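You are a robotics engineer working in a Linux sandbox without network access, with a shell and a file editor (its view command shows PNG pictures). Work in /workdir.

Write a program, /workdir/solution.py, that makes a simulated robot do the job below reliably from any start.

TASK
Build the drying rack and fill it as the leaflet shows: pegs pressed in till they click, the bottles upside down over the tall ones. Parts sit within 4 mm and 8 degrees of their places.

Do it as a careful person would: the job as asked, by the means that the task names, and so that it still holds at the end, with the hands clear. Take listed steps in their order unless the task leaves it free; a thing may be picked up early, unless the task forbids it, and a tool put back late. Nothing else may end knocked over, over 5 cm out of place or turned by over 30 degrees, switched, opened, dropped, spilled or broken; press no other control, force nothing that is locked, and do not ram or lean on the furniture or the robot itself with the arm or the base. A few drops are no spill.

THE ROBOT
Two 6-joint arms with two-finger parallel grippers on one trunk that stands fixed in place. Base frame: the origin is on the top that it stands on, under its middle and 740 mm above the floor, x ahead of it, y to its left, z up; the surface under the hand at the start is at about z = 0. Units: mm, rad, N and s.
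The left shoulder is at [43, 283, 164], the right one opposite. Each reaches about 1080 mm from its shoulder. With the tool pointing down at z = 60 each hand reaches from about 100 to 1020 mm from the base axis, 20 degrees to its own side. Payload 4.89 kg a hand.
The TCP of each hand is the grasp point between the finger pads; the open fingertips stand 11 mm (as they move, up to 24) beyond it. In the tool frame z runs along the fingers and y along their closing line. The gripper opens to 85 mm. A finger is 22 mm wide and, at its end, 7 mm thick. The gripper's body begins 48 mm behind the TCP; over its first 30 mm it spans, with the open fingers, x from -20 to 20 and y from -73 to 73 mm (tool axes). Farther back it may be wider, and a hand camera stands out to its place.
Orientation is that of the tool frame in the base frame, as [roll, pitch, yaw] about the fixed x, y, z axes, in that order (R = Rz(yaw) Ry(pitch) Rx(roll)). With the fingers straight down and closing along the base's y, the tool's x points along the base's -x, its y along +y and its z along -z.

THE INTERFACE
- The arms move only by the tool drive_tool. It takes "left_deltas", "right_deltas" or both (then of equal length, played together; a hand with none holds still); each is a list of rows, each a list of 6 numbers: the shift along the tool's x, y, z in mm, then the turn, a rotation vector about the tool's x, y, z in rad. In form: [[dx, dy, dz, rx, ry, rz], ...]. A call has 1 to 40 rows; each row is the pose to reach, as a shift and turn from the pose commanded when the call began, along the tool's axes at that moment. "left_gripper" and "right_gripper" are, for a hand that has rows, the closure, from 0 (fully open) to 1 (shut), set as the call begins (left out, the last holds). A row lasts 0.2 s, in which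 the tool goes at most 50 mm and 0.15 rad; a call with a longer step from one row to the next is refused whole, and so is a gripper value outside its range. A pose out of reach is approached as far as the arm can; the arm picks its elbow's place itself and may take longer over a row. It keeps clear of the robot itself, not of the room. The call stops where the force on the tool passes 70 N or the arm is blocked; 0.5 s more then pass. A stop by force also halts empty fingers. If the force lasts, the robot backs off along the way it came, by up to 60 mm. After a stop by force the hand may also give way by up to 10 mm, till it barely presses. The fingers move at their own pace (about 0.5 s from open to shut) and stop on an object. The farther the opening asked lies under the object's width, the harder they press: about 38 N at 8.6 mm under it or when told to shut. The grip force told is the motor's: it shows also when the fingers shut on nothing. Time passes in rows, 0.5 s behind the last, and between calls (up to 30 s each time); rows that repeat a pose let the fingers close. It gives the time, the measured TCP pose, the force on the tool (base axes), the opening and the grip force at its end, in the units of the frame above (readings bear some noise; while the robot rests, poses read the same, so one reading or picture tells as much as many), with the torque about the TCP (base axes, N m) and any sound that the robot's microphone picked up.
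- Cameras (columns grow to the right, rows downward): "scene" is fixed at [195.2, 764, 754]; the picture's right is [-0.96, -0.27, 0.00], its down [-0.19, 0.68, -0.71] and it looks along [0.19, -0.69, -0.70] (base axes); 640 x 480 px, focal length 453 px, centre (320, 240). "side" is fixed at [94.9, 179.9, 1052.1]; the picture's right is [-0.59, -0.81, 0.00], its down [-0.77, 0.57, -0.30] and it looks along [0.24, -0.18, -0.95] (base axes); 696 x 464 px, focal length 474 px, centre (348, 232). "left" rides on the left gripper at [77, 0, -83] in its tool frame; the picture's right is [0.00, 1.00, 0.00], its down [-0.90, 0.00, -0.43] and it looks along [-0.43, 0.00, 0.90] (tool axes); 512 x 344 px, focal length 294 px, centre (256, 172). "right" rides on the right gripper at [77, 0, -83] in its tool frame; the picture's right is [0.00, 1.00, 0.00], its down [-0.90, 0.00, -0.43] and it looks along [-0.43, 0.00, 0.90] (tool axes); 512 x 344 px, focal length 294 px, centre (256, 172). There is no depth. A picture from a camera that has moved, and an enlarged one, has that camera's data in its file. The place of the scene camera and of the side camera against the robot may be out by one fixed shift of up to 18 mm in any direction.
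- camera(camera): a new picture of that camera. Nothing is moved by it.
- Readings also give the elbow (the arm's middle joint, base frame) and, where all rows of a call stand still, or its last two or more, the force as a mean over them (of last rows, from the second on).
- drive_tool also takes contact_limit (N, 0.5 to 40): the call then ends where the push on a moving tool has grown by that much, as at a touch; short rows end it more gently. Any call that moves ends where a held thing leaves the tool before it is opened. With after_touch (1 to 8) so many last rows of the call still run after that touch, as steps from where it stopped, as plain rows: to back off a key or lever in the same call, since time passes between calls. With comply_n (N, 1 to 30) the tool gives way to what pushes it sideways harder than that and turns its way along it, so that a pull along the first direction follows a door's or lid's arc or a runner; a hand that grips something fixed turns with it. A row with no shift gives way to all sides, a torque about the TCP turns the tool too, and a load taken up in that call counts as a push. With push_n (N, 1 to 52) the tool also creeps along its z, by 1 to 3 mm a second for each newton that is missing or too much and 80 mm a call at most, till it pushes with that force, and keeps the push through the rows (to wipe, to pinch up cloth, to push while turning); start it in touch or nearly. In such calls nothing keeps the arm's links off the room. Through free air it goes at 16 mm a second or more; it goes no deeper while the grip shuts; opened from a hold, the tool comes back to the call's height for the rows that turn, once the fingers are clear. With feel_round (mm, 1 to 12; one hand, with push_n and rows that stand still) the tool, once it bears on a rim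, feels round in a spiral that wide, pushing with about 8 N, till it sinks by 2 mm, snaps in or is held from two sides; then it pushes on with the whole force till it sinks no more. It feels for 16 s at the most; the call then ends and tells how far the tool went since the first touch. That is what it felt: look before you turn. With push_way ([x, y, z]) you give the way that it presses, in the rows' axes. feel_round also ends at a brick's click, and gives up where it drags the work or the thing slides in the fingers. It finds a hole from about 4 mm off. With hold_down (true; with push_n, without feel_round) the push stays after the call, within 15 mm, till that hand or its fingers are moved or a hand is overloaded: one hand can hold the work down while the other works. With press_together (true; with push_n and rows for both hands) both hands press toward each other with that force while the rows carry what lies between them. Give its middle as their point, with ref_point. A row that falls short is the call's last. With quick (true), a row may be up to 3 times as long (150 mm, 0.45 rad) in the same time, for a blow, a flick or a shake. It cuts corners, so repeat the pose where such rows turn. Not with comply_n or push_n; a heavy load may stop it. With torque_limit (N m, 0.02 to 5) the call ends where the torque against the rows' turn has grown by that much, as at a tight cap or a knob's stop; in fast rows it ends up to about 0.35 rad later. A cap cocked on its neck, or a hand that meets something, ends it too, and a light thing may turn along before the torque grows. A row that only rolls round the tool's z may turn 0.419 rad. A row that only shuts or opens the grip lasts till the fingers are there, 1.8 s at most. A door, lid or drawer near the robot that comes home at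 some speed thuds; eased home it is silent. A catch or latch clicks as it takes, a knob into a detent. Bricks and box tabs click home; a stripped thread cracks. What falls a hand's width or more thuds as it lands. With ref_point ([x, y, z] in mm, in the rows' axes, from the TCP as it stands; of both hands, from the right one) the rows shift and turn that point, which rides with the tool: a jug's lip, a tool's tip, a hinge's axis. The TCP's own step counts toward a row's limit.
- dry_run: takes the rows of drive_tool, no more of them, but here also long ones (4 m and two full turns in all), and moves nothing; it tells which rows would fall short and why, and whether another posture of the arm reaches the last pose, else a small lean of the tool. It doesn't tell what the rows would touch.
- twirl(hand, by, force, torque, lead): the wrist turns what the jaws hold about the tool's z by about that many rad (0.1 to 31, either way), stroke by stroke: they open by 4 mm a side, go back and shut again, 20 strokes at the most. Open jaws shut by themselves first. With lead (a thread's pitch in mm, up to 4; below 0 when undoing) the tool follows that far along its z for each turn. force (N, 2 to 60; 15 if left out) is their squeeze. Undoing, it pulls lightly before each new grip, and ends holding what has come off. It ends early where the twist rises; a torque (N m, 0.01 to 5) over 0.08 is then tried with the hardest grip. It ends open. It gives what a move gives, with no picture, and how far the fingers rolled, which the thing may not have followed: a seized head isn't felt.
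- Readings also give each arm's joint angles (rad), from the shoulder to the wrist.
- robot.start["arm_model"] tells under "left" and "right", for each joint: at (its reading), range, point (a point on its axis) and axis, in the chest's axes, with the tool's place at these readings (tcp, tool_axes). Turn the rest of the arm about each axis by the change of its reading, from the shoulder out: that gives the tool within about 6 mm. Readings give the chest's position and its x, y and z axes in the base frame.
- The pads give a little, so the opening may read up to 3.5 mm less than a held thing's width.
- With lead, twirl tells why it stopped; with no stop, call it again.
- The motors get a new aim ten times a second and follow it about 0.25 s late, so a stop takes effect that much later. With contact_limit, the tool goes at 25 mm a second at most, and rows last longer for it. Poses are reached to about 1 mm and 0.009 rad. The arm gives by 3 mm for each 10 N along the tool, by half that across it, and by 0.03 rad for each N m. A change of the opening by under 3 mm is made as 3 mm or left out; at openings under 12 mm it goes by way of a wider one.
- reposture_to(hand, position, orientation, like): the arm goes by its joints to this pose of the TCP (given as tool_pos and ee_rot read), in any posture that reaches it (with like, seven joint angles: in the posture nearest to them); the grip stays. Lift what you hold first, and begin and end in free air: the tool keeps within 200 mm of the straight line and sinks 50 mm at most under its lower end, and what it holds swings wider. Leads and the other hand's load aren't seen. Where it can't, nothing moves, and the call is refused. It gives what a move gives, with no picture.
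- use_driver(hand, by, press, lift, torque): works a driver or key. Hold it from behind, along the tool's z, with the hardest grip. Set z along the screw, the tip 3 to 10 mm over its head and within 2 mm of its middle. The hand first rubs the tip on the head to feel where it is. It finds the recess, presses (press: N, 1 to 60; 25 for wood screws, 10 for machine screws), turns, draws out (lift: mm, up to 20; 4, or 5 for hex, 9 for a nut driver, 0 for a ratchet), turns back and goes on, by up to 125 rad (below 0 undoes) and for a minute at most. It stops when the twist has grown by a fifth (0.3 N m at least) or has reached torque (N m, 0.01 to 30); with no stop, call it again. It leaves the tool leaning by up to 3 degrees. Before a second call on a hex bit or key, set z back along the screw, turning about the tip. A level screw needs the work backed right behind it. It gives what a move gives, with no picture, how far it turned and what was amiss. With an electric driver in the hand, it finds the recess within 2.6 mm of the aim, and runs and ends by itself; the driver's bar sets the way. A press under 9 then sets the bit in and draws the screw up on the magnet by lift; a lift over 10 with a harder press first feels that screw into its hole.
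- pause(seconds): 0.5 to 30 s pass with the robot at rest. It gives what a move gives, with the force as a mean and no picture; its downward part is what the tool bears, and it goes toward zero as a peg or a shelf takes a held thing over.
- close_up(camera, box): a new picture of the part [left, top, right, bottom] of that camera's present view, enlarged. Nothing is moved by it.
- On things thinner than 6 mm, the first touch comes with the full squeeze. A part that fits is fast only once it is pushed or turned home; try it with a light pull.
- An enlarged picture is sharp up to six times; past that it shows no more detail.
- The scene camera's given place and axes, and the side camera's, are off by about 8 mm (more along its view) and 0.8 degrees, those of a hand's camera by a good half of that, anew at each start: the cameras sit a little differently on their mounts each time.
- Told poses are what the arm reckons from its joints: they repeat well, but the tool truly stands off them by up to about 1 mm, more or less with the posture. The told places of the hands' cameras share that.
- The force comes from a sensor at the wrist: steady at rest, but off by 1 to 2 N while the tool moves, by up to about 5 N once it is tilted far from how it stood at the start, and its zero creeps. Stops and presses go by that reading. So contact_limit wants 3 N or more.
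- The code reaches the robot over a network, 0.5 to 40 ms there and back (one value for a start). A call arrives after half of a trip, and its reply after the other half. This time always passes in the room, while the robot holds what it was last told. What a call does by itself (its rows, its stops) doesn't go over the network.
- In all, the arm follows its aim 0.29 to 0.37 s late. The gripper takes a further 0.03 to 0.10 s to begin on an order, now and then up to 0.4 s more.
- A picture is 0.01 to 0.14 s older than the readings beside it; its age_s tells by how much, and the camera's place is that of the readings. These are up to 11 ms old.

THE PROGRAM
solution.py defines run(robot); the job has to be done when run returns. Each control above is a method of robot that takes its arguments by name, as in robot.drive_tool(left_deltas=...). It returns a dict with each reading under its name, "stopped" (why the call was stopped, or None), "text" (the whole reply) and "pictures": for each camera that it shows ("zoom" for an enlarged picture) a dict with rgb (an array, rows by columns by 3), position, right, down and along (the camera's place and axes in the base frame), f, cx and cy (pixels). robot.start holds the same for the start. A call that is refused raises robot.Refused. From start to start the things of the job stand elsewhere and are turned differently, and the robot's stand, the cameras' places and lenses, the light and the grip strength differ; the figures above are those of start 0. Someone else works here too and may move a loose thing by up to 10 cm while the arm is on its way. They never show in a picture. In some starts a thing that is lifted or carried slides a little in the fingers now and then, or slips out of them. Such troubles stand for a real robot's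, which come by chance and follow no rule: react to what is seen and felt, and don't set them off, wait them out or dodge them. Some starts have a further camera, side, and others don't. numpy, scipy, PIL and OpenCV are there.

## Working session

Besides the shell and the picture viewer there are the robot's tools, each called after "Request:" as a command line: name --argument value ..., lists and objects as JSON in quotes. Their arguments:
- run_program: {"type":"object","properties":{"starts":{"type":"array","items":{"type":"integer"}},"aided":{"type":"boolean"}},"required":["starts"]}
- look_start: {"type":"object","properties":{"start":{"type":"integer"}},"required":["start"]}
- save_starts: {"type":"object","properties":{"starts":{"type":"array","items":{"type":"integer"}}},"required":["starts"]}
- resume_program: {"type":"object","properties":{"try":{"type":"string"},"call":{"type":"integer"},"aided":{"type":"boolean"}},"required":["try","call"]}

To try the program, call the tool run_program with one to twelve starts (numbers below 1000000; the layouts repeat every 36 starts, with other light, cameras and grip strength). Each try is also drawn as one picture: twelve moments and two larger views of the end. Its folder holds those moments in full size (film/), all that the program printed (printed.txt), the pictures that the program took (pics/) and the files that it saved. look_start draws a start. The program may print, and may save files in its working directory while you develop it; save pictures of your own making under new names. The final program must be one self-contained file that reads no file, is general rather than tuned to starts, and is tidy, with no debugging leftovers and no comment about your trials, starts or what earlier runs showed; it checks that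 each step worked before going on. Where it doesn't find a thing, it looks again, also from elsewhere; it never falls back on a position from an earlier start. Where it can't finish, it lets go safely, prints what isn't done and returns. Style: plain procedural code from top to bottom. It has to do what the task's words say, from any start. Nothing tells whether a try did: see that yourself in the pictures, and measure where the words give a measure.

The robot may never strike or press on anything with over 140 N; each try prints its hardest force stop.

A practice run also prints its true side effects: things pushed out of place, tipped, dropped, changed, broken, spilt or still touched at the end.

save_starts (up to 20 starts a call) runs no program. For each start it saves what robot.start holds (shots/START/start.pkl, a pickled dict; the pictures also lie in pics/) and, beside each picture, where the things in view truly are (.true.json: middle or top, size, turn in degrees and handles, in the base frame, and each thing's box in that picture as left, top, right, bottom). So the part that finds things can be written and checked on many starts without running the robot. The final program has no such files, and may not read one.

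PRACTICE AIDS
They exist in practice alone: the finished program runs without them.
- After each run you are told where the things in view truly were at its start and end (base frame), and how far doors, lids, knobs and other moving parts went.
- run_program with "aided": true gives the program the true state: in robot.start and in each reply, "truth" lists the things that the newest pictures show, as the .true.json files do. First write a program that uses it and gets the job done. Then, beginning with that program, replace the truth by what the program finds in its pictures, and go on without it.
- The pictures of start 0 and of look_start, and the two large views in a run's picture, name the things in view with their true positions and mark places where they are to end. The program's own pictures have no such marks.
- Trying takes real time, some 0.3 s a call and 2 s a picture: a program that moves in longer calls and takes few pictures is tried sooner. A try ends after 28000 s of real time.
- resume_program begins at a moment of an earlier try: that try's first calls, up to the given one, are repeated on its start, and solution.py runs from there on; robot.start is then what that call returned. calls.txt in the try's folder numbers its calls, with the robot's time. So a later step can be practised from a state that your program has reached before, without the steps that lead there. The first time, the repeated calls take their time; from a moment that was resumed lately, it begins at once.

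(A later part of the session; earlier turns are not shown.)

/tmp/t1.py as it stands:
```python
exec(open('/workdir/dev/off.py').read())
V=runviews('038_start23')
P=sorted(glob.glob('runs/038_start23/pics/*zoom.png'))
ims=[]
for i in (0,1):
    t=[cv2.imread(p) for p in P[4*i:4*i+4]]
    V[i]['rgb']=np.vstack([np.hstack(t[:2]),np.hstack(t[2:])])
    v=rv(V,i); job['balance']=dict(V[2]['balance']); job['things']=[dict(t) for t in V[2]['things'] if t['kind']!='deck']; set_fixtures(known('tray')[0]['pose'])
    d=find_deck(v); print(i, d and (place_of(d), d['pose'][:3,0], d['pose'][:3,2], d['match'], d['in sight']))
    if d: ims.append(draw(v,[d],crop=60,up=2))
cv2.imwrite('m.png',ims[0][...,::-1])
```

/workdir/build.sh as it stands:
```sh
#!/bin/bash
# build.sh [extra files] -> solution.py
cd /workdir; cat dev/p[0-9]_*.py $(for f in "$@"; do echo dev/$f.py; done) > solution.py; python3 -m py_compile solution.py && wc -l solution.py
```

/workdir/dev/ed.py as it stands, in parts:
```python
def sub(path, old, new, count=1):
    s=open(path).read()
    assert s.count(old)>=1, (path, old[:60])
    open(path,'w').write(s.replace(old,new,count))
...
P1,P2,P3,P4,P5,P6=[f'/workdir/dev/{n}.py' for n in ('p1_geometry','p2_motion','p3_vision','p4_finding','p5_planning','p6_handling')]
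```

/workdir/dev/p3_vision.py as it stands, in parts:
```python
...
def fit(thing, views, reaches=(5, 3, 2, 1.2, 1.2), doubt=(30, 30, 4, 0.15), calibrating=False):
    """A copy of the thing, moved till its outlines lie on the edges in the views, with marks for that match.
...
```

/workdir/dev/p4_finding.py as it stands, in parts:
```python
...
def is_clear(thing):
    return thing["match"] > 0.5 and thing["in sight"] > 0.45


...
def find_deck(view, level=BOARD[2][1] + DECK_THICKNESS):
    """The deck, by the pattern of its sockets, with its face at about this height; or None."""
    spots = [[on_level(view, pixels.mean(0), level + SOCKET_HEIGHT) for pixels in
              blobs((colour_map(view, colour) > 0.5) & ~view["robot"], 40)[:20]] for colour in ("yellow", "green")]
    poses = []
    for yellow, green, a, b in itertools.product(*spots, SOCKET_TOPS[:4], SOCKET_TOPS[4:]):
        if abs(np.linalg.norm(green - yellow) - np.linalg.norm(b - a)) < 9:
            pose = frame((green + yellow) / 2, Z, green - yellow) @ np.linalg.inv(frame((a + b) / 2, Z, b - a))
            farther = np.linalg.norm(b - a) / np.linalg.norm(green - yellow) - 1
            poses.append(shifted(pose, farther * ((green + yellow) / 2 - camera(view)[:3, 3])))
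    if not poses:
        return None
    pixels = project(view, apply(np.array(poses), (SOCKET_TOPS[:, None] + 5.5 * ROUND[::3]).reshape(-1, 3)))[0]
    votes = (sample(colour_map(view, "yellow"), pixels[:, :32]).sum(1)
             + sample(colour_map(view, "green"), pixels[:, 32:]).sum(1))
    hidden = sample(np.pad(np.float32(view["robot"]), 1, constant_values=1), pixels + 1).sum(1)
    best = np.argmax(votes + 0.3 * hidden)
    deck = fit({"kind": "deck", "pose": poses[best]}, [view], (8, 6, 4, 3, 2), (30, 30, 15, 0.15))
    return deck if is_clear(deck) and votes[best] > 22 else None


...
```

```bash
cd /workdir && python3 - <<'EOF'
import sys; sys.path.insert(0,'dev')
from ed import *
sub(P4,'''    best = np.argmax(votes + 0.3 * hidden)
    deck = fit({"kind": "deck", "pose": poses[best]}, [view], (8, 6, 4, 3, 2), (30, 30, 15, 0.15))
    return deck if is_clear(deck) and votes[best] > 22 else None
''','''    decks = [fit({"kind": "deck", "pose": poses[best]}, [view], (8, 6, 4, 3, 2), (30, 30, 15, 0.15))
             for best in {np.argmax(votes), np.argmax(votes + 0.2 * hidden)} if votes[best] > 22]
    return max(filter(is_clear, decks), key=lambda deck: deck["match"], default=None)
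''')
EOF
python3 /tmp/t2.py; python3 /tmp/t1.py; grep -A22 'Trouble: there is no free way for the right arm. #372' runs/038_start21/log.txt | cut -c1-200; sed -n '/^def leeway/,$p' dev/p1_geometry.py; cat dev/p5_planning.py
```

```text
360 331 331
('024_start9', 0, (8, 0.93, 0.92), (8, 0.94, 0.92))
('032_start18', 4, (28, 0.83, 0.91), (28, 0.83, 0.91))
0 (array([410.62, 400.1 ,  11.41]), array([1., 0., 0.]), array([-0., -0.,  1.]), np.float64(0.9443784213830723), np.float64(0.5692307692307692))
1 None
!! Trouble: there is no free way for the right arm. #372
take ['yellow peg', (-42, 27)] #372 t487
  plan yellow peg [162.96 292.89   3.13] z[-0.69  0.72 -0.07] m0.84: right hand over lean 8 pitch 102 grip [ 5.87  0.   24.44] open 21.0
  scan v61 right {'yellow peg': 3, 'holder': 1, 'collar': 2, 'seal': 2, 'bottle': 3, 'brush': 1}
  plan yellow peg [162.98 292.93   3.11] z[-0.68  0.73 -0.07] m0.83: right hand over lean 8 pitch 102 grip [ 5.87  0.   24.44] open 21.0
  scan v62 right {'yellow peg': 3, 'holder': 1, 'collar': 2, 'seal': 2, 'bottle': 3, 'brush': 1}
   fit take yellow peg v[63] [165.46 294.1    4.36] d[ 0.06 -0.17 -0.9 ] 1.2deg m0.93 s1.00 
   fit take yellow peg v[60, 61, 63] [165.29 294.19   5.25] d[-0.12 -0.07 -0.02] 0.5deg m0.82 s1.00 
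   fit take yellow peg v[64] [165.49 293.99   4.43] d[ 0.19 -0.2  -0.82] 1.4deg m0.92 s1.00 
   fit take yellow peg v[60, 61, 63, 64] [165.3  294.19   5.25] d[0.01 0.   0.  ] 0.4deg m0.85 s1.00 
   close right True err [ 0.21 -0.05 -0.07] gap 13.3 grip 35.8 F [-0.6, -0.1, 0.3]
hand_over ['right'] #395 t532
   fit find_in_hand yellow peg v[65, 66] [ 403.69 -163.49  393.62] d[-0.35  0.14  0.69] 1.2deg m0.84 s0.68 
   close left True err [-0.22 -0.49 -0.18] gap 12.5 grip 36.0 F [0.6, 0.6, -0.3]
put ['left', (-42, 27)] #404 t553
   fit check_grip yellow peg v[67] [276.6    7.33 163.8 ] d[-0.42  0.29 -0.23] 0.5deg m0.89 s0.43 
   fit refit_deck deck v[68] [318.27 -18.94  23.51] d[-1.97  1.5   0.  ] 0.0deg m0.79 s0.77 
   aim [276.38   7.89  77.88] [275.6   8.3 103.4] [-0.3  0.5 -0.6]
   #416 left {'contact_limit': 5.0} pos [276.6   7.3  84.6] F [-0.3  0.   0. ] gap 12.5 grip 35.4 | stopped in row 6 (left hand): touch
   #417 left {'push_n': 10} pos [276.3   7.5  83.6] F [-0.6  0.8  9.6] gap 12.5 grip 35.7 | 
   #418 left {'push_n': 17} pos [276.8   7.6  81.8] F [-2.9  1.3 16.7] gap 12.5 grip 36.0 | 
   #419 left {'push_n': 24} pos [276.4   7.9  78.2] F [-0.2  0.6 22.1] gap 12.5 grip 35.5 | heard: snap
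   #420 left {'push_n': 14} pos [276.5   7.7  78.3] F [-1.5  1.7 14.8] gap 12.5 grip 35.4 | 
def leeway(hand, joints, opening, room, other=None, load=None, travelling=False):
    """By how many mm each posture keeps its safe distances; below zero where it does not.

    The columns are for the room, the arm itself, the two groups of solids of the other arm, and the height.
    A travelling arm keeps wide of everything, and high enough to pass over any part, wherever that may be put.
    """
    points, radii, limb, limbs = arm_balls(hand, joints, opening, load)
    margin = np.where(limb < 8, 10.0, np.where(limb == 8, 4.0, 0.8)) + 8.0 * travelling
    margin[limb == 1], margin[limb == 2] = SHOULDER_BERTH, 3.0
    free = np.full((len(points), 5), 100.0)
    free[:, 0] = (distances(points, room) - radii - margin).min(1)
    free[:, 1] = (distances(points[:, limb > 3], FEET) - radii[limb > 3] - 0.8).min(1)
    for own, first, safe in ((0, 4, 22), (1, 4, 24), (2, 5, 40), (4, 8, 20)):
        far = limb >= first
        apart = limb_distances(points[:, far], limbs[:, own]) - radii[far] - LIMB_RADII[own] - safe
        free[:, 1] = np.minimum(free[:, 1], apart.min(1))
    if other is not None:
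        free[:, 2] = (distances(points, other[0]) - radii - 22).min(1)
        free[:, 3] = (distances(points, other[1]) - radii - np.where(limb < 8, 22, margin)).min(1)
    if travelling:
        free[:, 4] = (points[..., 2] - radii)[:, limb > 3].min(1) - ABOVE_THINGS
    return free


def other_arm(hand, joints=None, opening=None):
    """The solids of the camera mast and the other arm; and those of them that a gripper may come nearer to."""
    other = OTHER[hand]
    pose, limbs = forward(other, posture(other) if joints is None else joints)
    gripper, load = gripper_solids(pose, opening or gap(other)), job["load"][other]
    if load is not None and opening is None:
        gripper += part_solids({"kind": load["kind"], "pose": pose @ load["grip"]})
    arm = [cylinder(*ends, 0, radius) for ends, radius in zip(limbs, LIMB_RADII + LIMB_BERTHS)]
    return MAST + arm, MAST_FOOT + gripper


def effort(start, joints):
    """About how many seconds it takes from one posture to others."""
    return np.linalg.norm((joints - start) * np.array([2.4, 2.0, 1.6, 1.4, 1.4, 1.3]), axis=-1)


def way_is_free(start, end, check):
    count = int(np.linalg.norm((end - start) * JOINT_LEVERS) / 18) + 2
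    way = np.linspace(start, end, count)[1:]
    return all(check(way[first::4]).all() for first in (2, 0, 1, 3) if len(way) > first)


def find_way(hand, goal, opening):
    """Postures that lead an arm to the goal through free room, by two growing trees where need be; or None."""
    start, room, other = posture(hand), room_solids(), other_arm(hand)

    def free_by(joints):
        return leeway(hand, joints, opening, room, other, job["load"][hand], travelling=True)

    ends = np.array([start, goal])
    slack = np.minimum(free_by(ends), 0) - 1

    def check(joints):
        away = np.linalg.norm((joints - ends[:, None]) * JOINT_LEVERS, axis=-1)[..., None]
        needed = slack[:, None] + np.maximum(away - 60, 0) * np.array([0.1, 0.03, 0.05, 0.1, 0.25])
        return (free_by(joints) >= np.minimum(needed.min(0), 0)).all(1)

    if way_is_free(start, goal, check):
        return [start, goal]
    random = job["random"]
    trees = [[(start, [start])], [(goal, [goal])]]
    for attempt in range(400):
        growing, facing = trees[attempt % 2], trees[1 - attempt % 2]
        aim = start + random.random() * (goal - start) + random.normal(size=6) * min(0.25 + attempt / 150, 1.0)
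        node, way = min(growing, key=lambda entry: effort(entry[0], aim))
        aim = np.clip(node + (aim - node) * min(1, 1.5 / effort(node, aim)), JOINT_LOW + 0.15, JOINT_HIGH - 0.1)
        if not (check(aim[None])[0] and way_is_free(node, aim, check)):
            continue
        growing.append((aim, way + [aim]))
        node, rest = min(facing, key=lambda entry: effort(entry[0], aim))
        if way_is_free(aim, node, check):
            way = (way + [aim] + rest[::-1])[::-1 if attempt % 2 else 1]
            short = [0]
            while short[-1] < len(way) - 1:
                short.append(next(i for i in range(len(way) - 1, short[-1], -1)
                                  if i == short[-1] + 1 or way_is_free(way[short[-1]], way[i], check)))
            return [way[i] for i in short]
    return None




# ---------------------------------------------------------------- choosing how to look, grip and hand over

def viewpoint(hand, point, distance, tilt, dislike=None):
    """A posture from which a hand camera sees a point, and one for the other arm; or None.

    The line of sight is about tilt degrees off the vertical. dislike gives a cost for poses of the camera.
    """
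    tilts = np.unique(np.clip(tilt + np.array([-15, 0, 15, 30]), 0, 80))
    choices = [(lean, np.sin(np.radians(lean)) * way + np.cos(np.radians(lean)) * Z, heading)
               for lean in tilts for way in ROUND[::2 if lean else 24] for heading in ROUND[::2]]
    lenses = np.array([frame(point + distance * sight, -sight, heading) for _, sight, heading in choices])
    lenses = lenses @ turn(-0.1 * X)
    joints = inverse(hand, lenses @ np.linalg.inv(CAMERA))
    costs = effort(posture(hand), joints) + np.abs([choice[0] - tilt for choice in choices]) / 6
    costs = np.where(in_range(joints), costs + (dislike(lenses) if dislike else 0), np.inf)
    order = np.argsort(costs)[:np.isfinite(costs).sum()]
    shares, room = np.linspace(0.1, 1 - 30 / distance, 14), room_solids()
    rays = lenses[:, None, :3, 3] + shares[:, None] * (point - lenses[:, None, :3, 3])
    for parked in itertools.chain([posture(OTHER[hand])], () if job["load"][OTHER[hand]] else parkings(OTHER[hand])):
        other = other_arm(hand, parked)
        for some in np.array_split(order, len(order) // 40 + 1):
            limbs = forward(hand, joints[some])[1]
            arms = [limb_distances(rays[some], limbs[:, i]) - LIMB_RADII[i] for i in range(5)]
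            some = some[(np.min(arms + [distances(rays[some], other[0])], 0) > 30 * shares).all(1)
                        & (distances(rays[some], room + other[1]) > 0).all(1)] if len(some) else some
            if len(some):
                free = leeway(hand, joints[some], FULL_GAP, room, other, travelling=True)
                good = (free[:, :4].min(1) >= 0) & (free[:, 4] > -40)
                if good.any():
                    return joints[some[good][0]], parked
    return None


def look_from(hand, point, distance, tilt, dislike=None):
    """Turn a hand camera to a point; tells whether that could be done."""
    found = None if job["load"][hand] else viewpoint(hand, np.array(point, float), distance, tilt, dislike)
    return found is not None and try_travel(hand, found[0], FULL_GAP, found[1])


@functools.lru_cache(None)
def grips(kind):
    """Ways to hold a part: its poses in the tool frame, and for each how poor the hold is, the angle in degrees
    by which the tool is off the top of the part, and how much of the top is left free."""
    tip = fingertip(WIDTH[kind])
    if kind == "deck":
        poses = np.array([frame((0, 0, tip + height), -Z, side * Y) for height in (9, 15, 20) for side in (1, -1)])
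        return poses @ turn(0 * Z, -np.mean(TAB[0]) * X), np.arange(6) // 2, np.zeros(6), np.zeros(6)
    if kind == "seal":
        poses = np.array([frame((0, 0, tip - depth), -Z) for depth in (2.7, 2.0)])
        return poses, np.array([0, 4]), np.zeros(2), np.zeros(2)
    length, (low, high) = LENGTH[kind], SHANK[kind]
    pitches = np.array([0, 180] + [side * pitch for pitch in (15, 30, 45, 55, 65, 78, 90, 102, 115, 125, 135, 150, 165)
                                   for side in (1, -1)])
    depths = np.r_[-4:6, 7, 10, 14, 18] if RADIUS[kind] < 8 else np.r_[0:5, 6, 9, 12, 15, 18, 22]
    choices = np.array(list(itertools.product(pitches, np.arange(0, length + 1, max(length // 16, 2)), depths)), float)
    pitch, height, depth = choices.T
    axes = np.outer(np.sin(np.radians(pitch)), X) - np.outer(np.cos(np.radians(pitch)), Z)
    places = np.outer(tip - depth, Z) + (length / 2 - height)[:, None] * axes
    _, first = np.unique(np.column_stack([pitch, places]).round(), axis=0, return_index=True)
    poses = turn(np.outer(np.pi - np.radians(pitch[first]), Y), places[first])
    heights = np.arange(low + 0.25, high, 0.5)
    line = apply(poses, np.outer(heights - length / 2, Z))
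    covered = (np.abs(line[..., 0]) < 10.5) & (line[..., 2] < tip - 0.7) & (line[..., 2] > tip - 36)
    bite, middle = covered.sum(1) / 2, (covered * heights).sum(1) / np.maximum(covered.sum(1), 1)
    inside = np.where(covered, np.minimum(tip - line[..., 2], 11 - np.abs(line[..., 0])), 0).max(1)
    mean_depth = (covered * (tip - line[..., 2])).sum(1) / np.maximum(covered.sum(1), 1)
    local = np.linalg.inv(poses)
    palm = palm_room(local, WIDTH[kind], part_solids({"kind": kind, "pose": np.eye(4)}))
    free_top = length / 2 - apply(local, finger_points(WIDTH[kind])[:, :3])[..., 2].max(1)
    poor = (2.5 * np.maximum(1 - bite / min(high - low, 26), 0) + np.abs(middle - length / 2) / 60
            + 2 * np.maximum(1 - inside / min(0.7 * RADIUS[kind], 10), 0) + 2.5 * np.maximum(3 - mean_depth, 0))
    good = (bite >= LEAST_BITE[kind]) & (inside > 2.2) & (palm > 1)
    return poses[good], poor[good], np.abs(pitch[first][good]), free_top[good]


def end_grips(kind):
    """The same for ways to hold a short part by its two ends, which only serve to move it elsewhere."""
    side, offset, depth = np.array(list(itertools.product((1, -1), np.arange(-9, 10, 1.5), np.arange(8, 14.5, 0.5)))).T
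    places = np.outer(offset, X) + np.outer(fingertip(LENGTH[kind]) + RADIUS[kind] - depth, Z)
    poses = turn(np.outer(side * np.pi / 2, X), places)
    return poses, (offset / 7) ** 2 + np.abs(12.5 - depth) / 2, np.full(len(side), 90.0), np.zeros(len(side))


def width_in(kind, grip):
    """The width of a part between the pads."""
    return LENGTH[kind] if abs(grip[1, 2]) > 0.7 else WIDTH[kind]


def lead_in(pose, rise):
    """Poses of the tool from a part's place outward: straight up first, then back along the tool."""
    ups = np.array([up * Z for up in np.linspace(0, rise, int(rise / 16) + 2)])
    backs = rise * Z - np.outer(np.linspace(0, max(115 - rise, 20), 4)[1:], pose[:3, 2])
    return np.array([shifted(pose, offset) for offset in np.r_[ups, backs]])


def reaches(hand, poses, opening, room):
    """The postures of an arm along these poses, and one for the other arm; or None if it cannot go there."""
    joints = inverse(hand, poses)
    if in_range(joints).all() and leeway(hand, joints, opening, room).min() >= 0:
        parked = aside(hand, joints, opening)
        if parked is not None:
            return joints, parked
    return None


def finger_room(poses, opening, solids):
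    """How far the fingers at each pose are from the solids."""
    return distances(apply(poses, finger_points(opening)[:, :3]), solids).min(1)


def palm_room(poses, opening, solids):
    """The same for the rest of the gripper."""
    balls = hand_balls(opening)
    return (distances(apply(poses, balls[:, :3]), solids) - balls[:, 3]).min(1)


def spins(kind, count=24):
    return turn(np.outer(np.arange(1 if kind == "deck" else count) * 2 * np.pi / count, Z))


def ways_to_put(hand, kind, grip, target):
    """How a hand can bring a part that it holds to its place, the best way first."""
    room, poses = room_solids(), target @ spins(kind) @ np.linalg.inv(grip)
    joints = inverse(hand, poses)
    for play_room in (8, 4.5):
        opening = WIDTH[kind] + play_room
        spare = finger_room(shifted(poses, 1.5 * Z), opening + 6, room)
        costs = np.where(in_range(joints), effort(posture(hand), joints) - 0.5 * np.minimum(spare, 3), np.inf)
        for index in np.argsort(costs)[:np.isfinite(costs).sum()]:
            found = reaches(hand, shifted(lead_in(poses[index], LEAD_IN[kind]), 1.0 * Z), opening, room)
            if found is not None:
                yield {"pose": poses[index], "opening": opening, "joints": found[0], "parked": found[1]}


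def tool_poses(thing, holds, room, is_cornered):
    """The poses round a loose part in which the tool comes from above and its fingertips are free.

    Gives the poses, their lean in degrees, which of the holds each is, and one number for all that are turned alike.
    """
    kind, axis = thing["kind"], thing["pose"][:3, 2]
    heading = Z if abs(axis[2]) < 0.9 else (thing["pose"] if kind == "deck" else job["board"])[:3, 0]
    count, most_lean = (72, 72) if is_cornered else (24, 62)
    poses = (frame(place_of(thing), axis, heading) @ spins(kind, count))[:, None] @ np.linalg.inv(holds)
    lean = np.degrees(np.arccos(np.clip(-poses[..., 2, 2], -1, 1)))
    spin, hold = np.nonzero((lean < most_lean) & (np.abs(poses[..., 2, 1]) < (0.3 if kind in RINGS else 0.6)))
    width = width_in(kind, holds[0])
    tips = [(x, y, fingertip(width)) for x in (-11, 11) for y in (-width / 2, width / 2)]
    free = distances(apply(poses[spin, hold], tips), room + FEET).min(1) >= 0
    spin, hold = spin[free], hold[free]
    groups = spin * 1000 + np.unique(holds[:, :3, 2].round(2), axis=0, return_inverse=True)[1].ravel()[hold]
    return poses[spin, hold], lean[spin, hold], hold, groups


def spare_room(poses, opening, room):
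    """How much room the open fingers have to spare at each pose; -1 where the gripper does not fit."""
    clearances = [finger_room(poses, opening, room + FEET), palm_room(poses, opening, FEET),
                  palm_room(poses, opening, room) - 3]
    return np.where(np.min(clearances, 0) < 1, -1, finger_room(shifted(poses, 3 * Z), opening + 5, room))


def uses(kind, pitch, free_top):
    """For each thing that may be done with a part once it is taken, how ill each hold is suited to that."""
    shortfall = np.maximum(1 - free_top / min(0.4 * LENGTH.get(kind, np.inf), 40), 0)
    return {"put": np.where(pitch <= MOST_PITCH[kind], (pitch / 22) ** 2, np.inf),
            "hand over": np.where(shortfall < 0.3, 4 + 5 * shortfall, np.inf),
            "lay aside": np.full(len(pitch), 30.0)}


def ways_to_take(thing, play_room, by_ends):
    """Grips on a loose part that leave the fingers room, with the hand, the use and the cost of each."""
    kind, room = thing["kind"], room_solids(but=thing)
    holds, poor, pitch, free_top = end_grips(kind) if by_ends else grips(kind)
    is_cornered = distances(thing["pose"][None, :3, 3], FEET)[0] < 50
    poses, lean, hold, groups = tool_poses(thing, holds, room, is_cornered)
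    opening = width_in(kind, holds[0]) + play_room
    cramped = (play_room < 8) + (0.4 * np.maximum(6 - finger_room(poses, opening, FEET), 0) if is_cornered else 0)
    spare, options = np.full(len(poses), np.nan), []
    for use, extra in uses(kind, pitch, free_top).items():
        costs = poor[hold] + extra[hold] + cramped + (lean / 30) ** 2 + 6 * poses[:, 2, 1] ** 2
        order = np.argsort(costs)[:np.isfinite(costs).sum()]
        for group in np.unique(groups[order]):
            members = order[groups[order] == group]
            for some in np.array_split(members, len(members) // 12 + 1):
                new = some[np.isnan(spare[some])]
                if len(new):
                    spare[new] = spare_room(poses[new], opening, room)
                total = np.where(spare[some] > -1, costs[some] - 0.3 * np.minimum(spare[some], 2), np.inf)
                if np.isfinite(total).any():
                    best = some[np.argmin(total)]
                    options.append((total.min(), use, poses[best], holds[hold[best]]))
                    break
    ways = []
    for hand in HANDS if options else ():
        joints = inverse(hand, np.array([option[2] for option in options]))
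        strains = 0.25 * effort(PARKED[0], joints) + 10 * np.maximum(0.9 - joints[:, 2], 0)
        ways += [{"cost": cost + strain, "use": use, "pose": pose, "grip": grip, "hand": hand, "opening": opening}
                 for (cost, use, pose, grip), strain, fine in zip(options, strains, in_range(joints)) if fine]
    return ways


def meeting_postures(giver, grip, path, opening, onward):
    """Postures of the giving and the taking arm from which the taker can come in along a path; or None.

    The path is in the frame of the giver's tool. Of many places, one near the taker's onward posture is chosen.
    """
    taker, random, room = OTHER[giver], job["random"], room_solids()
    places = random.uniform(*MEETING_SPACE, (5000, 3))
    poses = turn(Rotation.random(5000, random).as_rotvec(), places) @ np.linalg.inv(grip)
    mine, yours = inverse(giver, poses), inverse(taker, poses @ path[0])
    costs = np.where(in_range(mine) & in_range(yours), effort(PARKED[0], mine) + effort(onward, yours), np.inf)
    for pose in poses[np.argsort(costs)[:min(np.isfinite(costs).sum(), 40)]]:
        mine, yours = inverse(giver, pose @ DRAWN_BACK), inverse(taker, pose @ path)
        if in_range(np.r_[mine, yours], 0.08).all():
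            free = np.r_[leeway(giver, mine, opening, room, other_arm(giver, yours[0], opening)),
                         leeway(taker, yours, opening, room, other_arm(taker, mine[0], opening))]
            if free[:, 0].min() > 15 and free[:, 1:3].min() > 5 and free[:, 3].min() > 0:
                return mine[0], yours[-1]
    return None


def way_to_hand_over(giver, kind, grip, target):
    """Where and how the other hand can take a part over, so that it can then put it in; or None."""
    taker, opening = OTHER[giver], WIDTH[kind] + 10
    holds, poor, pitch, _ = [column[grips(kind)[2] <= min(MOST_PITCH[kind], 45)] for column in grips(kind)]
    relative = ((grip @ spins(kind, 8))[:, None] @ np.linalg.inv(holds)).reshape(-1, 4, 4)
    holds, crossed = np.tile(holds, (8, 1, 1)), np.abs(relative[:, 1, 1])
    order = np.argsort(np.tile(poor + (pitch / 15) ** 2, 8) + 0.5 * crossed)
    giving = gripper_solids(np.eye(4), WIDTH[kind] + 4) + gripper_solids(np.eye(4), opening)
    tried = []
    for some in np.array_split(order, len(order) // 150 + 1):
        some = some[finger_room(relative[some], opening - 4, giving) > 2.5]
        for index in some[palm_room(relative[some], opening, giving) > 5] if len(some) else ():
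            if len(tried) > 7:
                return None
            if any(np.allclose(relative[index, :3, :3], earlier, atol=0.01) for earlier in tried):
                continue
            tried.append(relative[index, :3, :3])
            put = next(ways_to_put(taker, kind, holds[index], target), None)
            postures = put and meeting_postures(giver, grip, relative[index] @ DRAWN_BACK, opening, put["joints"][-1])
            if postures:
                return {"giver": postures[0], "taker": postures[1], "grip": holds[index], "opening": opening,
                        "relative": relative[index]}
    return None


def way_to_lay_aside(hand, kind, grip):
    """How a hand can put a part down on a free piece of the board, as steadily as its grip allows; or None."""
    room, opening = room_solids(), width_in(kind, grip) + 8
    spots = apply(job["board"], [(x, y, BOARD[2][1]) for x in range(-70, 141, 15) for y in range(-350, 351, 25)])
    upright, balls = [solid for solid in room if solid[2] + solid[14] > 7], part_balls({"kind": kind})
    clearance = distances(spots + 12 * Z, upright)
    half = np.hypot(*DECK_HALF) if kind == "deck" else LENGTH[kind] / 2 + RADIUS[kind]
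    spots = spots[np.argsort(np.abs(spots[:, 1]) / 10 - np.minimum(clearance, half + 50))[:12]]
    for slope in np.radians(STEADY[kind]):
        axes = np.cos(slope) * ROUND[::2] + np.sin(slope) * Z
        parts = np.array([frame(0 * Z, axis, Z if abs(slope) < 1.5 else way) for axis, way in zip(axes, ROUND[::2])])
        poses = (parts[:, None] @ spins(kind, 24 if abs(slope) < 1.5 else 1) @ np.linalg.inv(grip)).reshape(-1, 4, 4)
        poses = poses[np.argsort(poses[:, 2, 2])[:min((poses[:, 2, 2] < -0.55).sum(), 24)]]
        height = DECK_THICKNESS if kind == "deck" else resting_height(kind, axes[0])
        for spot, pose in itertools.product(spots, poses):
            lowest = apply(pose, finger_points(opening - 8)[:, :3])[:, 2].min()
            pose = shifted(pose, spot + max(height, -lowest) * Z)
            if (distances(apply(pose @ grip, balls[:, :3]), upright) < balls[:, 3]).any():
                continue
            found = reaches(hand, shifted(lead_in(pose, 40), 2 * Z), opening, room)
            if found is not None:
                return {"pose": pose, "opening": opening, "joints": found[0], "parked": found[1]}
    return None


def has_failed(way):
    """Whether much the same way to take a part is to blame for too many troubles."""
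    return sum(tried["blame"] for tried in job["tried"] if tried["hand"] == way["hand"]
               and np.allclose(tried["pose"][:3], way["pose"][:3], atol=(0.1, 0.1, 0.1, 20))) >= 1


def can_come_in(way, kind, room):
    """Whether the arm can come in to take a part this way; if so, its rise and postures are added to the way."""
    is_cornered = distances(way["pose"][None, :3, 3], FEET)[0] < 40
    for rise in (LEAD_IN[kind], 4) if is_cornered else (LEAD_IN[kind],):
        found = reaches(way["hand"], lead_in(way["pose"], rise), way["opening"], room)
        if found is not None:
            way.update(rise=rise, joints=found[0], parked=found[1])
            return True
    return False


def leads_on(way, thing, target):
    """Whether a part that is taken this way can then be put in, by this hand or the other."""
    kept = job["things"]
    forget(thing)
    if way["use"] == "put":
        onward = next(ways_to_put(way["hand"], thing["kind"], way["grip"], target), None)
    else:
        onward = way_to_hand_over(way["hand"], thing["kind"], way["grip"], target)
    job["things"] = kept
    return onward is not None


def plan(thing, target):
    """The best way to take a part such that it can be brought to its target, or else laid aside; or None."""
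    kind, room, fallback, tries = thing["kind"], room_solids(but=thing), None, 0
    for by_ends in (False, True) if LENGTH.get(kind, FULL_GAP) < 70 else (False,):
        ways = ways_to_take(thing, 8, by_ends) + ways_to_take(thing, 4.5, by_ends)
        ways = [way for way in ways if target is not None or way["use"] == "lay aside"]
        for way in sorted(ways, key=lambda way: way["cost"]):
            is_needless = way["use"] == "hand over" and tries > 20 or way["use"] == "lay aside" and fallback
            if is_needless or has_failed(way) or not can_come_in(way, kind, room):
                continue
            tries += way["use"] == "hand over"
            if way["use"] == "lay aside":
                fallback = way
            elif leads_on(way, thing, target):
                return way
    return fallback
```

```bash
cd /workdir && ./build.sh dbg e7 && df -h /workdir | tail -1
```

```text
2298 solution.py
/dev/vda        252G   28G   54G  34% /
```

Request:
run_program --starts '[23,101,102,104,107,110]' --aided true

```text
start 23: the program ran to its end; ended at 1233 s after 898 calls; force stops 0; side effects: none; picture: runs/039_start23/film.png
truly, at the start (base frame, mm): white peg deck middle [410.0, 400.0, 24.0], turned -90.0 degrees; small blue bottle middle [414.0, -53.0, 62.0], turned 29.0 degrees; small blue bottle middle [399.0, -150.0, 62.0], turned 24.0 degrees; small blue bottle middle [478.0, -230.0, 62.0], turned -52.0 degrees; black collar middle [220.0, 380.0, 15.0], turned 79.0 degrees; orange seal middle [315.0, -50.0, 17.0], turned -90.0 degrees; black collar middle [219.0, 294.0, 15.0], turned 100.0 degrees; orange seal middle [315.0, -125.0, 17.0], turned -90.0 degrees; teal brush holder middle [277.0, -239.0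, 37.0], turned -21.0 degrees; pink neck brush middle [382.0, -205.0, 70.0], turned -90.0 degrees; tall green peg middle [230.0, -40.0, 51.0], turned -90.0 degrees; tall green peg middle [230.0, -95.0, 51.0], turned -90.0 degrees; tall green peg middle [230.0, -150.0, 51.0], turned -90.0 degrees; short yellow peg middle [172.0, 558.0, 6.0], turned -70.0 degrees; short yellow peg middle [277.0, 429.0, 12.0], turned 126.0 degrees; short yellow peg middle [299.0, 507.0, 12.0], turned 120.0 degrees
truly, at the end (base frame, mm): white peg deck middle [323.0, 131.0, 36.0], turned -90.0 degrees; small blue bottle middle [363.0, 215.0, 79.0], turned 121.0 degrees; small blue bottle middle [362.0, 157.0, 79.0], turned 155.0 degrees; small blue bottle middle [363.0, 98.0, 79.0], turned -112.0 degrees; black collar middle [281.0, 158.0, 32.0], turned 109.0 degrees; orange seal middle [281.0, 104.0, 26.0], turned -76.0 degrees; black collar middle [281.0, 212.0, 32.0], turned 100.0 degrees; orange seal middle [280.0, 50.0, 26.0], turned -74.0 degrees; teal brush holder middle [363.0, 46.0, 54.0], turned 9.0 degrees; pink neck brush middle [362.0, 46.0, 91.0], turned -60.0 degrees; tall green peg middle [363.0, 215.0, 67.0], turned -90.0 degrees; tall green peg middle [363.0, 157.0, 67.0], turned -74.0 degrees; tall green peg middle [363.0, 99.0, 67.0], turned -76.0 degrees; short yellow peg middle [281.0, 212.0, 49.0], turned 26.0 degrees; short yellow peg middle [281.0, 158.0, 48.0], turned 35.0 degrees; short yellow peg middle [281.0, 50.0, 48.0], turned 64.0 degrees
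The rack is built and filled.

start 101: the program ran to its end; ended at 1471 s after 1051 calls; force stops 0; side effects: none; picture: runs/039_start101/film.png
truly, at the start (base frame, mm): white peg deck middle [410.0, 250.0, 24.0], turned -90.0 degrees; small blue bottle middle [450.0, -24.0, 62.0], turned 3.0 degrees; small blue bottle middle [429.0, -251.0, 62.0], turned 5.0 degrees; small blue bottle middle [501.0, -304.0, 62.0], turned -156.0 degrees; black collar middle [285.0, 336.0, 15.0], turned 134.0 degrees; orange seal middle [315.0, -200.0, 17.0], turned -90.0 degrees; black collar middle [283.0, 151.0, 15.0], turned -47.0 degrees; orange seal middle [315.0, -275.0, 17.0], turned -90.0 degrees; teal brush holder middle [260.0, -377.0, 37.0], turned 80.0 degrees; pink neck brush middle [382.0, -355.0, 70.0], turned -90.0 degrees; tall green peg middle [230.0, -190.0, 51.0], turned -90.0 degrees; tall green peg middle [230.0, -245.0, 51.0], turned -90.0 degrees; tall green peg middle [230.0, -300.0, 51.0], turned -90.0 degrees; short yellow peg middle [157.0, 269.0, 6.0], turned 18.0 degrees; short yellow peg middle [240.0, 352.0, 12.0], turned 107.0 degrees; short yellow peg middle [129.0, 299.0, 6.0], turned -131.0 degrees
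truly, at the end (base frame, mm): white peg deck middle [319.0, -19.0, 36.0], turned -90.0 degrees; small blue bottle middle [360.0, 65.0, 79.0], turned 132.0 degrees; small blue bottle middle [359.0, 7.0, 79.0], turned 145.0 degrees; small blue bottle middle [360.0, -50.0, 79.0], turned -55.0 degrees; black collar middle [277.0, 9.0, 32.0], turned 43.0 degrees; orange seal middle [278.0, -45.0, 26.0], turned -79.0 degrees; black collar middle [277.0, 62.0, 32.0], turned -63.0 degrees; orange seal middle [278.0, -100.0, 26.0], turned -46.0 degrees; teal brush holder middle [359.0, -104.0, 54.0], turned 80.0 degrees; pink neck brush middle [359.0, -103.0, 91.0], turned -30.0 degrees; tall green peg middle [359.0, 65.0, 67.0], turned -75.0 degrees; tall green peg middle [359.0, 7.0, 67.0], turned -61.0 degrees; tall green peg middle [359.0, -51.0, 67.0], turned -60.0 degrees; short yellow peg middle [278.0, 62.0, 48.0], turned -148.0 degrees; short yellow peg middle [277.0, -100.0, 48.0], turned 112.0 degrees; short yellow peg middle [277.0, -46.0, 48.0], turned -18.0 degrees
Trouble: the deck is no longer where it was.
Trouble: the green peg is no longer where it was.
Trouble: the green peg lies otherwise than it seemed.
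The rack is built and filled.

start 102: the program ran to its end; ended at 1722 s after 1250 calls; force stops 0; side effects: none; picture: runs/039_start102/film.png
truly, at the start (base frame, mm): white peg deck middle [410.0, 250.0, 24.0], turned -90.0 degrees; small blue bottle middle [439.0, 43.0, 62.0], turned -140.0 degrees; small blue bottle middle [470.0, -394.0, 62.0], turned -60.0 degrees; small blue bottle middle [327.0, -496.0, 21.0], turned 175.0 degrees; black collar middle [267.0, 369.0, 15.0], turned 64.0 degrees; orange seal middle [315.0, -200.0, 17.0], turned -90.0 degrees; black collar middle [269.0, 181.0, 15.0], turned -169.0 degrees; orange seal middle [315.0, -275.0, 17.0], turned -90.0 degrees; teal brush holder middle [315.0, -355.0, 37.0], turned -90.0 degrees; pink neck brush middle [382.0, -355.0, 70.0], turned -90.0 degrees; tall green peg middle [230.0, -190.0, 51.0], turned -90.0 degrees; tall green peg middle [230.0, -245.0, 51.0], turned -90.0 degrees; tall green peg middle [230.0, -300.0, 51.0], turned -90.0 degrees; short yellow peg middle [255.0, 251.0, 12.0], turned -99.0 degrees; short yellow peg middle [208.0, 343.0, 12.0], turned -8.0 degrees; short yellow peg middle [167.0, 286.0, 6.0], turned -114.0 degrees
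truly, at the end (base frame, mm): white peg deck middle [319.0, -19.0, 36.0], turned -89.0 degrees; small blue bottle middle [359.0, 64.0, 79.0], turned -45.0 degrees; small blue bottle middle [359.0, 7.0, 79.0], turned -150.0 degrees; small blue bottle middle [360.0, -49.0, 79.0], turned 120.0 degrees; black collar middle [277.0, 6.0, 32.0], turned 108.0 degrees; orange seal middle [279.0, -46.0, 26.0], turned -76.0 degrees; black collar middle [277.0, 61.0, 32.0], turned 173.0 degrees; orange seal middle [279.0, -101.0, 26.0], turned -134.0 degrees; teal brush holder middle [360.0, -104.0, 54.0], turned -44.0 degrees; pink neck brush middle [359.0, -104.0, 91.0], turned -30.0 degrees; tall green peg middle [358.0, 65.0, 67.0], turned -75.0 degrees; tall green peg middle [359.0, 8.0, 67.0], turned 121.0 degrees; tall green peg middle [360.0, -50.0, 67.0], turned -74.0 degrees; short yellow peg middle [277.0, 8.0, 48.0], turned 96.0 degrees; short yellow peg middle [278.0, -100.0, 48.0], turned 20.0 degrees; short yellow peg middle [277.0, -46.0, 48.0], turned -43.0 degrees
Trouble: the right camera could not be calibrated.
Trouble: the right camera could not be calibrated.
Trouble: the right camera could not be calibrated.
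Trouble: the green peg has slid in the right hand.
Trouble: the green peg is no longer where it was.
Trouble: the yellow peg is no longer where it was.
Trouble: the right arm was stopped: stopped in row 5 (right hand): the held thing left the tool; the commanded pose is now the measured one.
Trouble: the yellow peg has slipped out of the right hand.
Trouble: the yellow peg is no longer where it was.
Trouble: the yellow peg does not go into its place.
Trouble: something is in the way to the holder.
Trouble: something is in the way to the bottle.
Trouble: the bottle lies otherwise than it seemed.
The rack is built and filled.

start 104: the program ran to its end; ended at 1185 s after 882 calls; force stops 0; side effects: none; picture: runs/039_start104/film.png
truly, at the start (base frame, mm): white peg deck middle [410.0, 300.0, 24.0], turned -90.0 degrees; small blue bottle middle [417.0, -160.0, 62.0], turned -153.0 degrees; small blue bottle middle [460.0, -225.0, 62.0], turned -90.0 degrees; small blue bottle middle [572.0, -327.0, 21.0], turned -98.0 degrees; black collar middle [169.0, 338.0, 9.0], turned -14.0 degrees; orange seal middle [315.0, -150.0, 17.0], turned -90.0 degrees; black collar middle [185.0, 102.0, 13.0], turned 19.0 degrees; orange seal middle [315.0, -225.0, 17.0], turned -90.0 degrees; teal brush holder middle [150.0, -230.0, 31.0], turned -25.0 degrees; pink neck brush middle [382.0, -305.0, 70.0], turned -90.0 degrees; tall green peg middle [230.0, -140.0, 51.0], turned -90.0 degrees; tall green peg middle [230.0, -195.0, 51.0], turned -90.0 degrees; tall green peg middle [230.0, -250.0, 51.0], turned -90.0 degrees; short yellow peg middle [297.0, 421.0, 12.0], turned 136.0 degrees; short yellow peg middle [206.0, 292.0, 12.0], turned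 111.0 degrees; short yellow peg middle [248.0, 308.0, 12.0], turned 45.0 degrees
truly, at the end (base frame, mm): white peg deck middle [320.0, 32.0, 36.0], turned -90.0 degrees; small blue bottle middle [360.0, 118.0, 79.0], turned -118.0 degrees; small blue bottle middle [360.0, 59.0, 79.0], turned 136.0 degrees; small blue bottle middle [360.0, 1.0, 79.0], turned -105.0 degrees; black collar middle [278.0, 60.0, 32.0], turned -50.0 degrees; orange seal middle [278.0, 6.0, 26.0], turned -63.0 degrees; black collar middle [278.0, 114.0, 32.0], turned 48.0 degrees; orange seal middle [278.0, -47.0, 26.0], turned -63.0 degrees; teal brush holder middle [360.0, -53.0, 54.0], turned 5.0 degrees; pink neck brush middle [359.0, -52.0, 91.0], turned -46.0 degrees; tall green peg middle [361.0, 116.0, 67.0], turned -75.0 degrees; tall green peg middle [360.0, 58.0, 67.0], turned -75.0 degrees; tall green peg middle [360.0, 0.0, 67.0], turned -60.0 degrees; short yellow peg middle [278.0, -48.0, 48.0], turned 100.0 degrees; short yellow peg middle [278.0, 60.0, 48.0], turned 4.0 degrees; short yellow peg middle [278.0, 6.0, 48.0], turned 94.0 degrees
Trouble: the seal has slipped out of the right hand.
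The rack is built and filled.

start 107: the program ran to its end; ended at 1353 s after 961 calls; force stops 0; side effects: none; picture: runs/039_start107/film.png
truly, at the start (base frame, mm): white peg deck middle [410.0, 250.0, 24.0], turned -90.0 degrees; small blue bottle middle [468.0, 25.0, 62.0], turned 46.0 degrees; small blue bottle middle [375.0, -248.0, 62.0], turned 163.0 degrees; small blue bottle middle [497.0, -414.0, 62.0], turned 30.0 degrees; black collar middle [273.0, 272.0, 15.0], turned 1.0 degrees; orange seal middle [315.0, -200.0, 17.0], turned -90.0 degrees; black collar middle [272.0, 153.0, 15.0], turned -144.0 degrees; orange seal middle [315.0, -275.0, 17.0], turned -90.0 degrees; teal brush holder middle [282.0, -371.0, 37.0], turned 104.0 degrees; pink neck brush middle [382.0, -355.0, 70.0], turned -90.0 degrees; tall green peg middle [230.0, -190.0, 51.0], turned -90.0 degrees; tall green peg middle [230.0, -245.0, 51.0], turned -90.0 degrees; tall green peg middle [230.0, -300.0, 51.0], turned -90.0 degrees; short yellow peg middle [259.0, 321.0, 12.0], turned -80.0 degrees; short yellow peg middle [213.0, 299.0, 12.0], turned 148.0 degrees; short yellow peg middle [255.0, 358.0, 12.0], turned 54.0 degrees
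truly, at the end (base frame, mm): white peg deck middle [324.0, -24.0, 36.0], turned -89.0 degrees; small blue bottle middle [363.0, 61.0, 79.0], turned 144.0 degrees; small blue bottle middle [364.0, 2.0, 79.0], turned -12.0 degrees; small blue bottle middle [364.0, -56.0, 79.0], turned 106.0 degrees; black collar middle [282.0, 2.0, 32.0], turned -14.0 degrees; orange seal middle [283.0, -51.0, 26.0], turned -62.0 degrees; black collar middle [283.0, 55.0, 32.0], turned -156.0 degrees; orange seal middle [283.0, -106.0, 26.0], turned -45.0 degrees; teal brush holder middle [366.0, -109.0, 54.0], turned 105.0 degrees; pink neck brush middle [365.0, -108.0, 91.0], turned -29.0 degrees; tall green peg middle [363.0, 60.0, 67.0], turned -75.0 degrees; tall green peg middle [364.0, 2.0, 67.0], turned -59.0 degrees; tall green peg middle [365.0, -56.0, 67.0], turned -60.0 degrees; short yellow peg middle [282.0, -52.0, 48.0], turned -123.0 degrees; short yellow peg middle [282.0, 2.0, 48.0], turned -94.0 degrees; short yellow peg middle [283.0, -106.0, 48.0], turned 48.0 degrees
Trouble: the yellow peg was missed by the fingers.
Trouble: the right arm was stopped: stopped in row 3 (right hand): the held thing left the tool; the commanded pose is now the measured one.
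Trouble: the bottle is no longer where it was.
Trouble: the bottle is no longer where it was.
The rack is built and filled.

start 110: the program ran to its end; ended at 1150 s after 878 calls; force stops 0; side effects: none; picture: runs/039_start110/film.png
truly, at the start (base frame, mm): white peg deck middle [427.0, 279.0, 24.0], turned 90.0 degrees; small blue bottle middle [436.0, 60.0, 62.0], turned -95.0 degrees; small blue bottle middle [581.0, -252.0, 21.0], turned -102.0 degrees; small blue bottle middle [467.0, -363.0, 62.0], turned -172.0 degrees; black collar middle [287.0, 337.0, 15.0], turned 28.0 degrees; orange seal middle [315.0, -150.0, 17.0], turned -90.0 degrees; black collar middle [285.0, 180.0, 15.0], turned -92.0 degrees; orange seal middle [315.0, -225.0, 17.0], turned -90.0 degrees; teal brush holder middle [273.0, -353.0, 37.0], turned -172.0 degrees; pink neck brush middle [382.0, -305.0, 70.0], turned -90.0 degrees; tall green peg middle [230.0, -140.0, 51.0], turned -90.0 degrees; tall green peg middle [230.0, -195.0, 51.0], turned -90.0 degrees; tall green peg middle [230.0, -250.0, 51.0], turned -90.0 degrees; short yellow peg middle [177.0, 388.0, 8.0], turned 111.0 degrees; short yellow peg middle [223.0, 363.0, 12.0], turned 40.0 degrees; short yellow peg middle [225.0, 419.0, 12.0], turned -75.0 degrees
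truly, at the end (base frame, mm): white peg deck middle [321.0, 31.0, 36.0], turned -91.0 degrees; small blue bottle middle [362.0, 114.0, 79.0], turned -160.0 degrees; small blue bottle middle [361.0, 58.0, 79.0], turned -120.0 degrees; small blue bottle middle [361.0, -2.0, 79.0], turned -9.0 degrees; black collar middle [278.0, 59.0, 32.0], turned 11.0 degrees; orange seal middle [278.0, 5.0, 26.0], turned -74.0 degrees; black collar middle [280.0, 112.0, 32.0], turned -119.0 degrees; orange seal middle [278.0, -48.0, 26.0], turned -63.0 degrees; teal brush holder middle [360.0, -55.0, 54.0], turned -172.0 degrees; pink neck brush middle [359.0, -55.0, 91.0], turned -46.0 degrees; tall green peg middle [361.0, 115.0, 67.0], turned -76.0 degrees; tall green peg middle [361.0, 57.0, 67.0], turned -76.0 degrees; tall green peg middle [360.0, -1.0, 67.0], turned -60.0 degrees; short yellow peg middle [278.0, 5.0, 48.0], turned -100.0 degrees; short yellow peg middle [279.0, 59.0, 48.0], turned 133.0 degrees; short yellow peg middle [278.0, -49.0, 48.0], turned 24.0 degrees
Trouble: the yellow peg has slid in the right hand.
Trouble: the collar is no longer where it was.
The rack is built and filled.
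```

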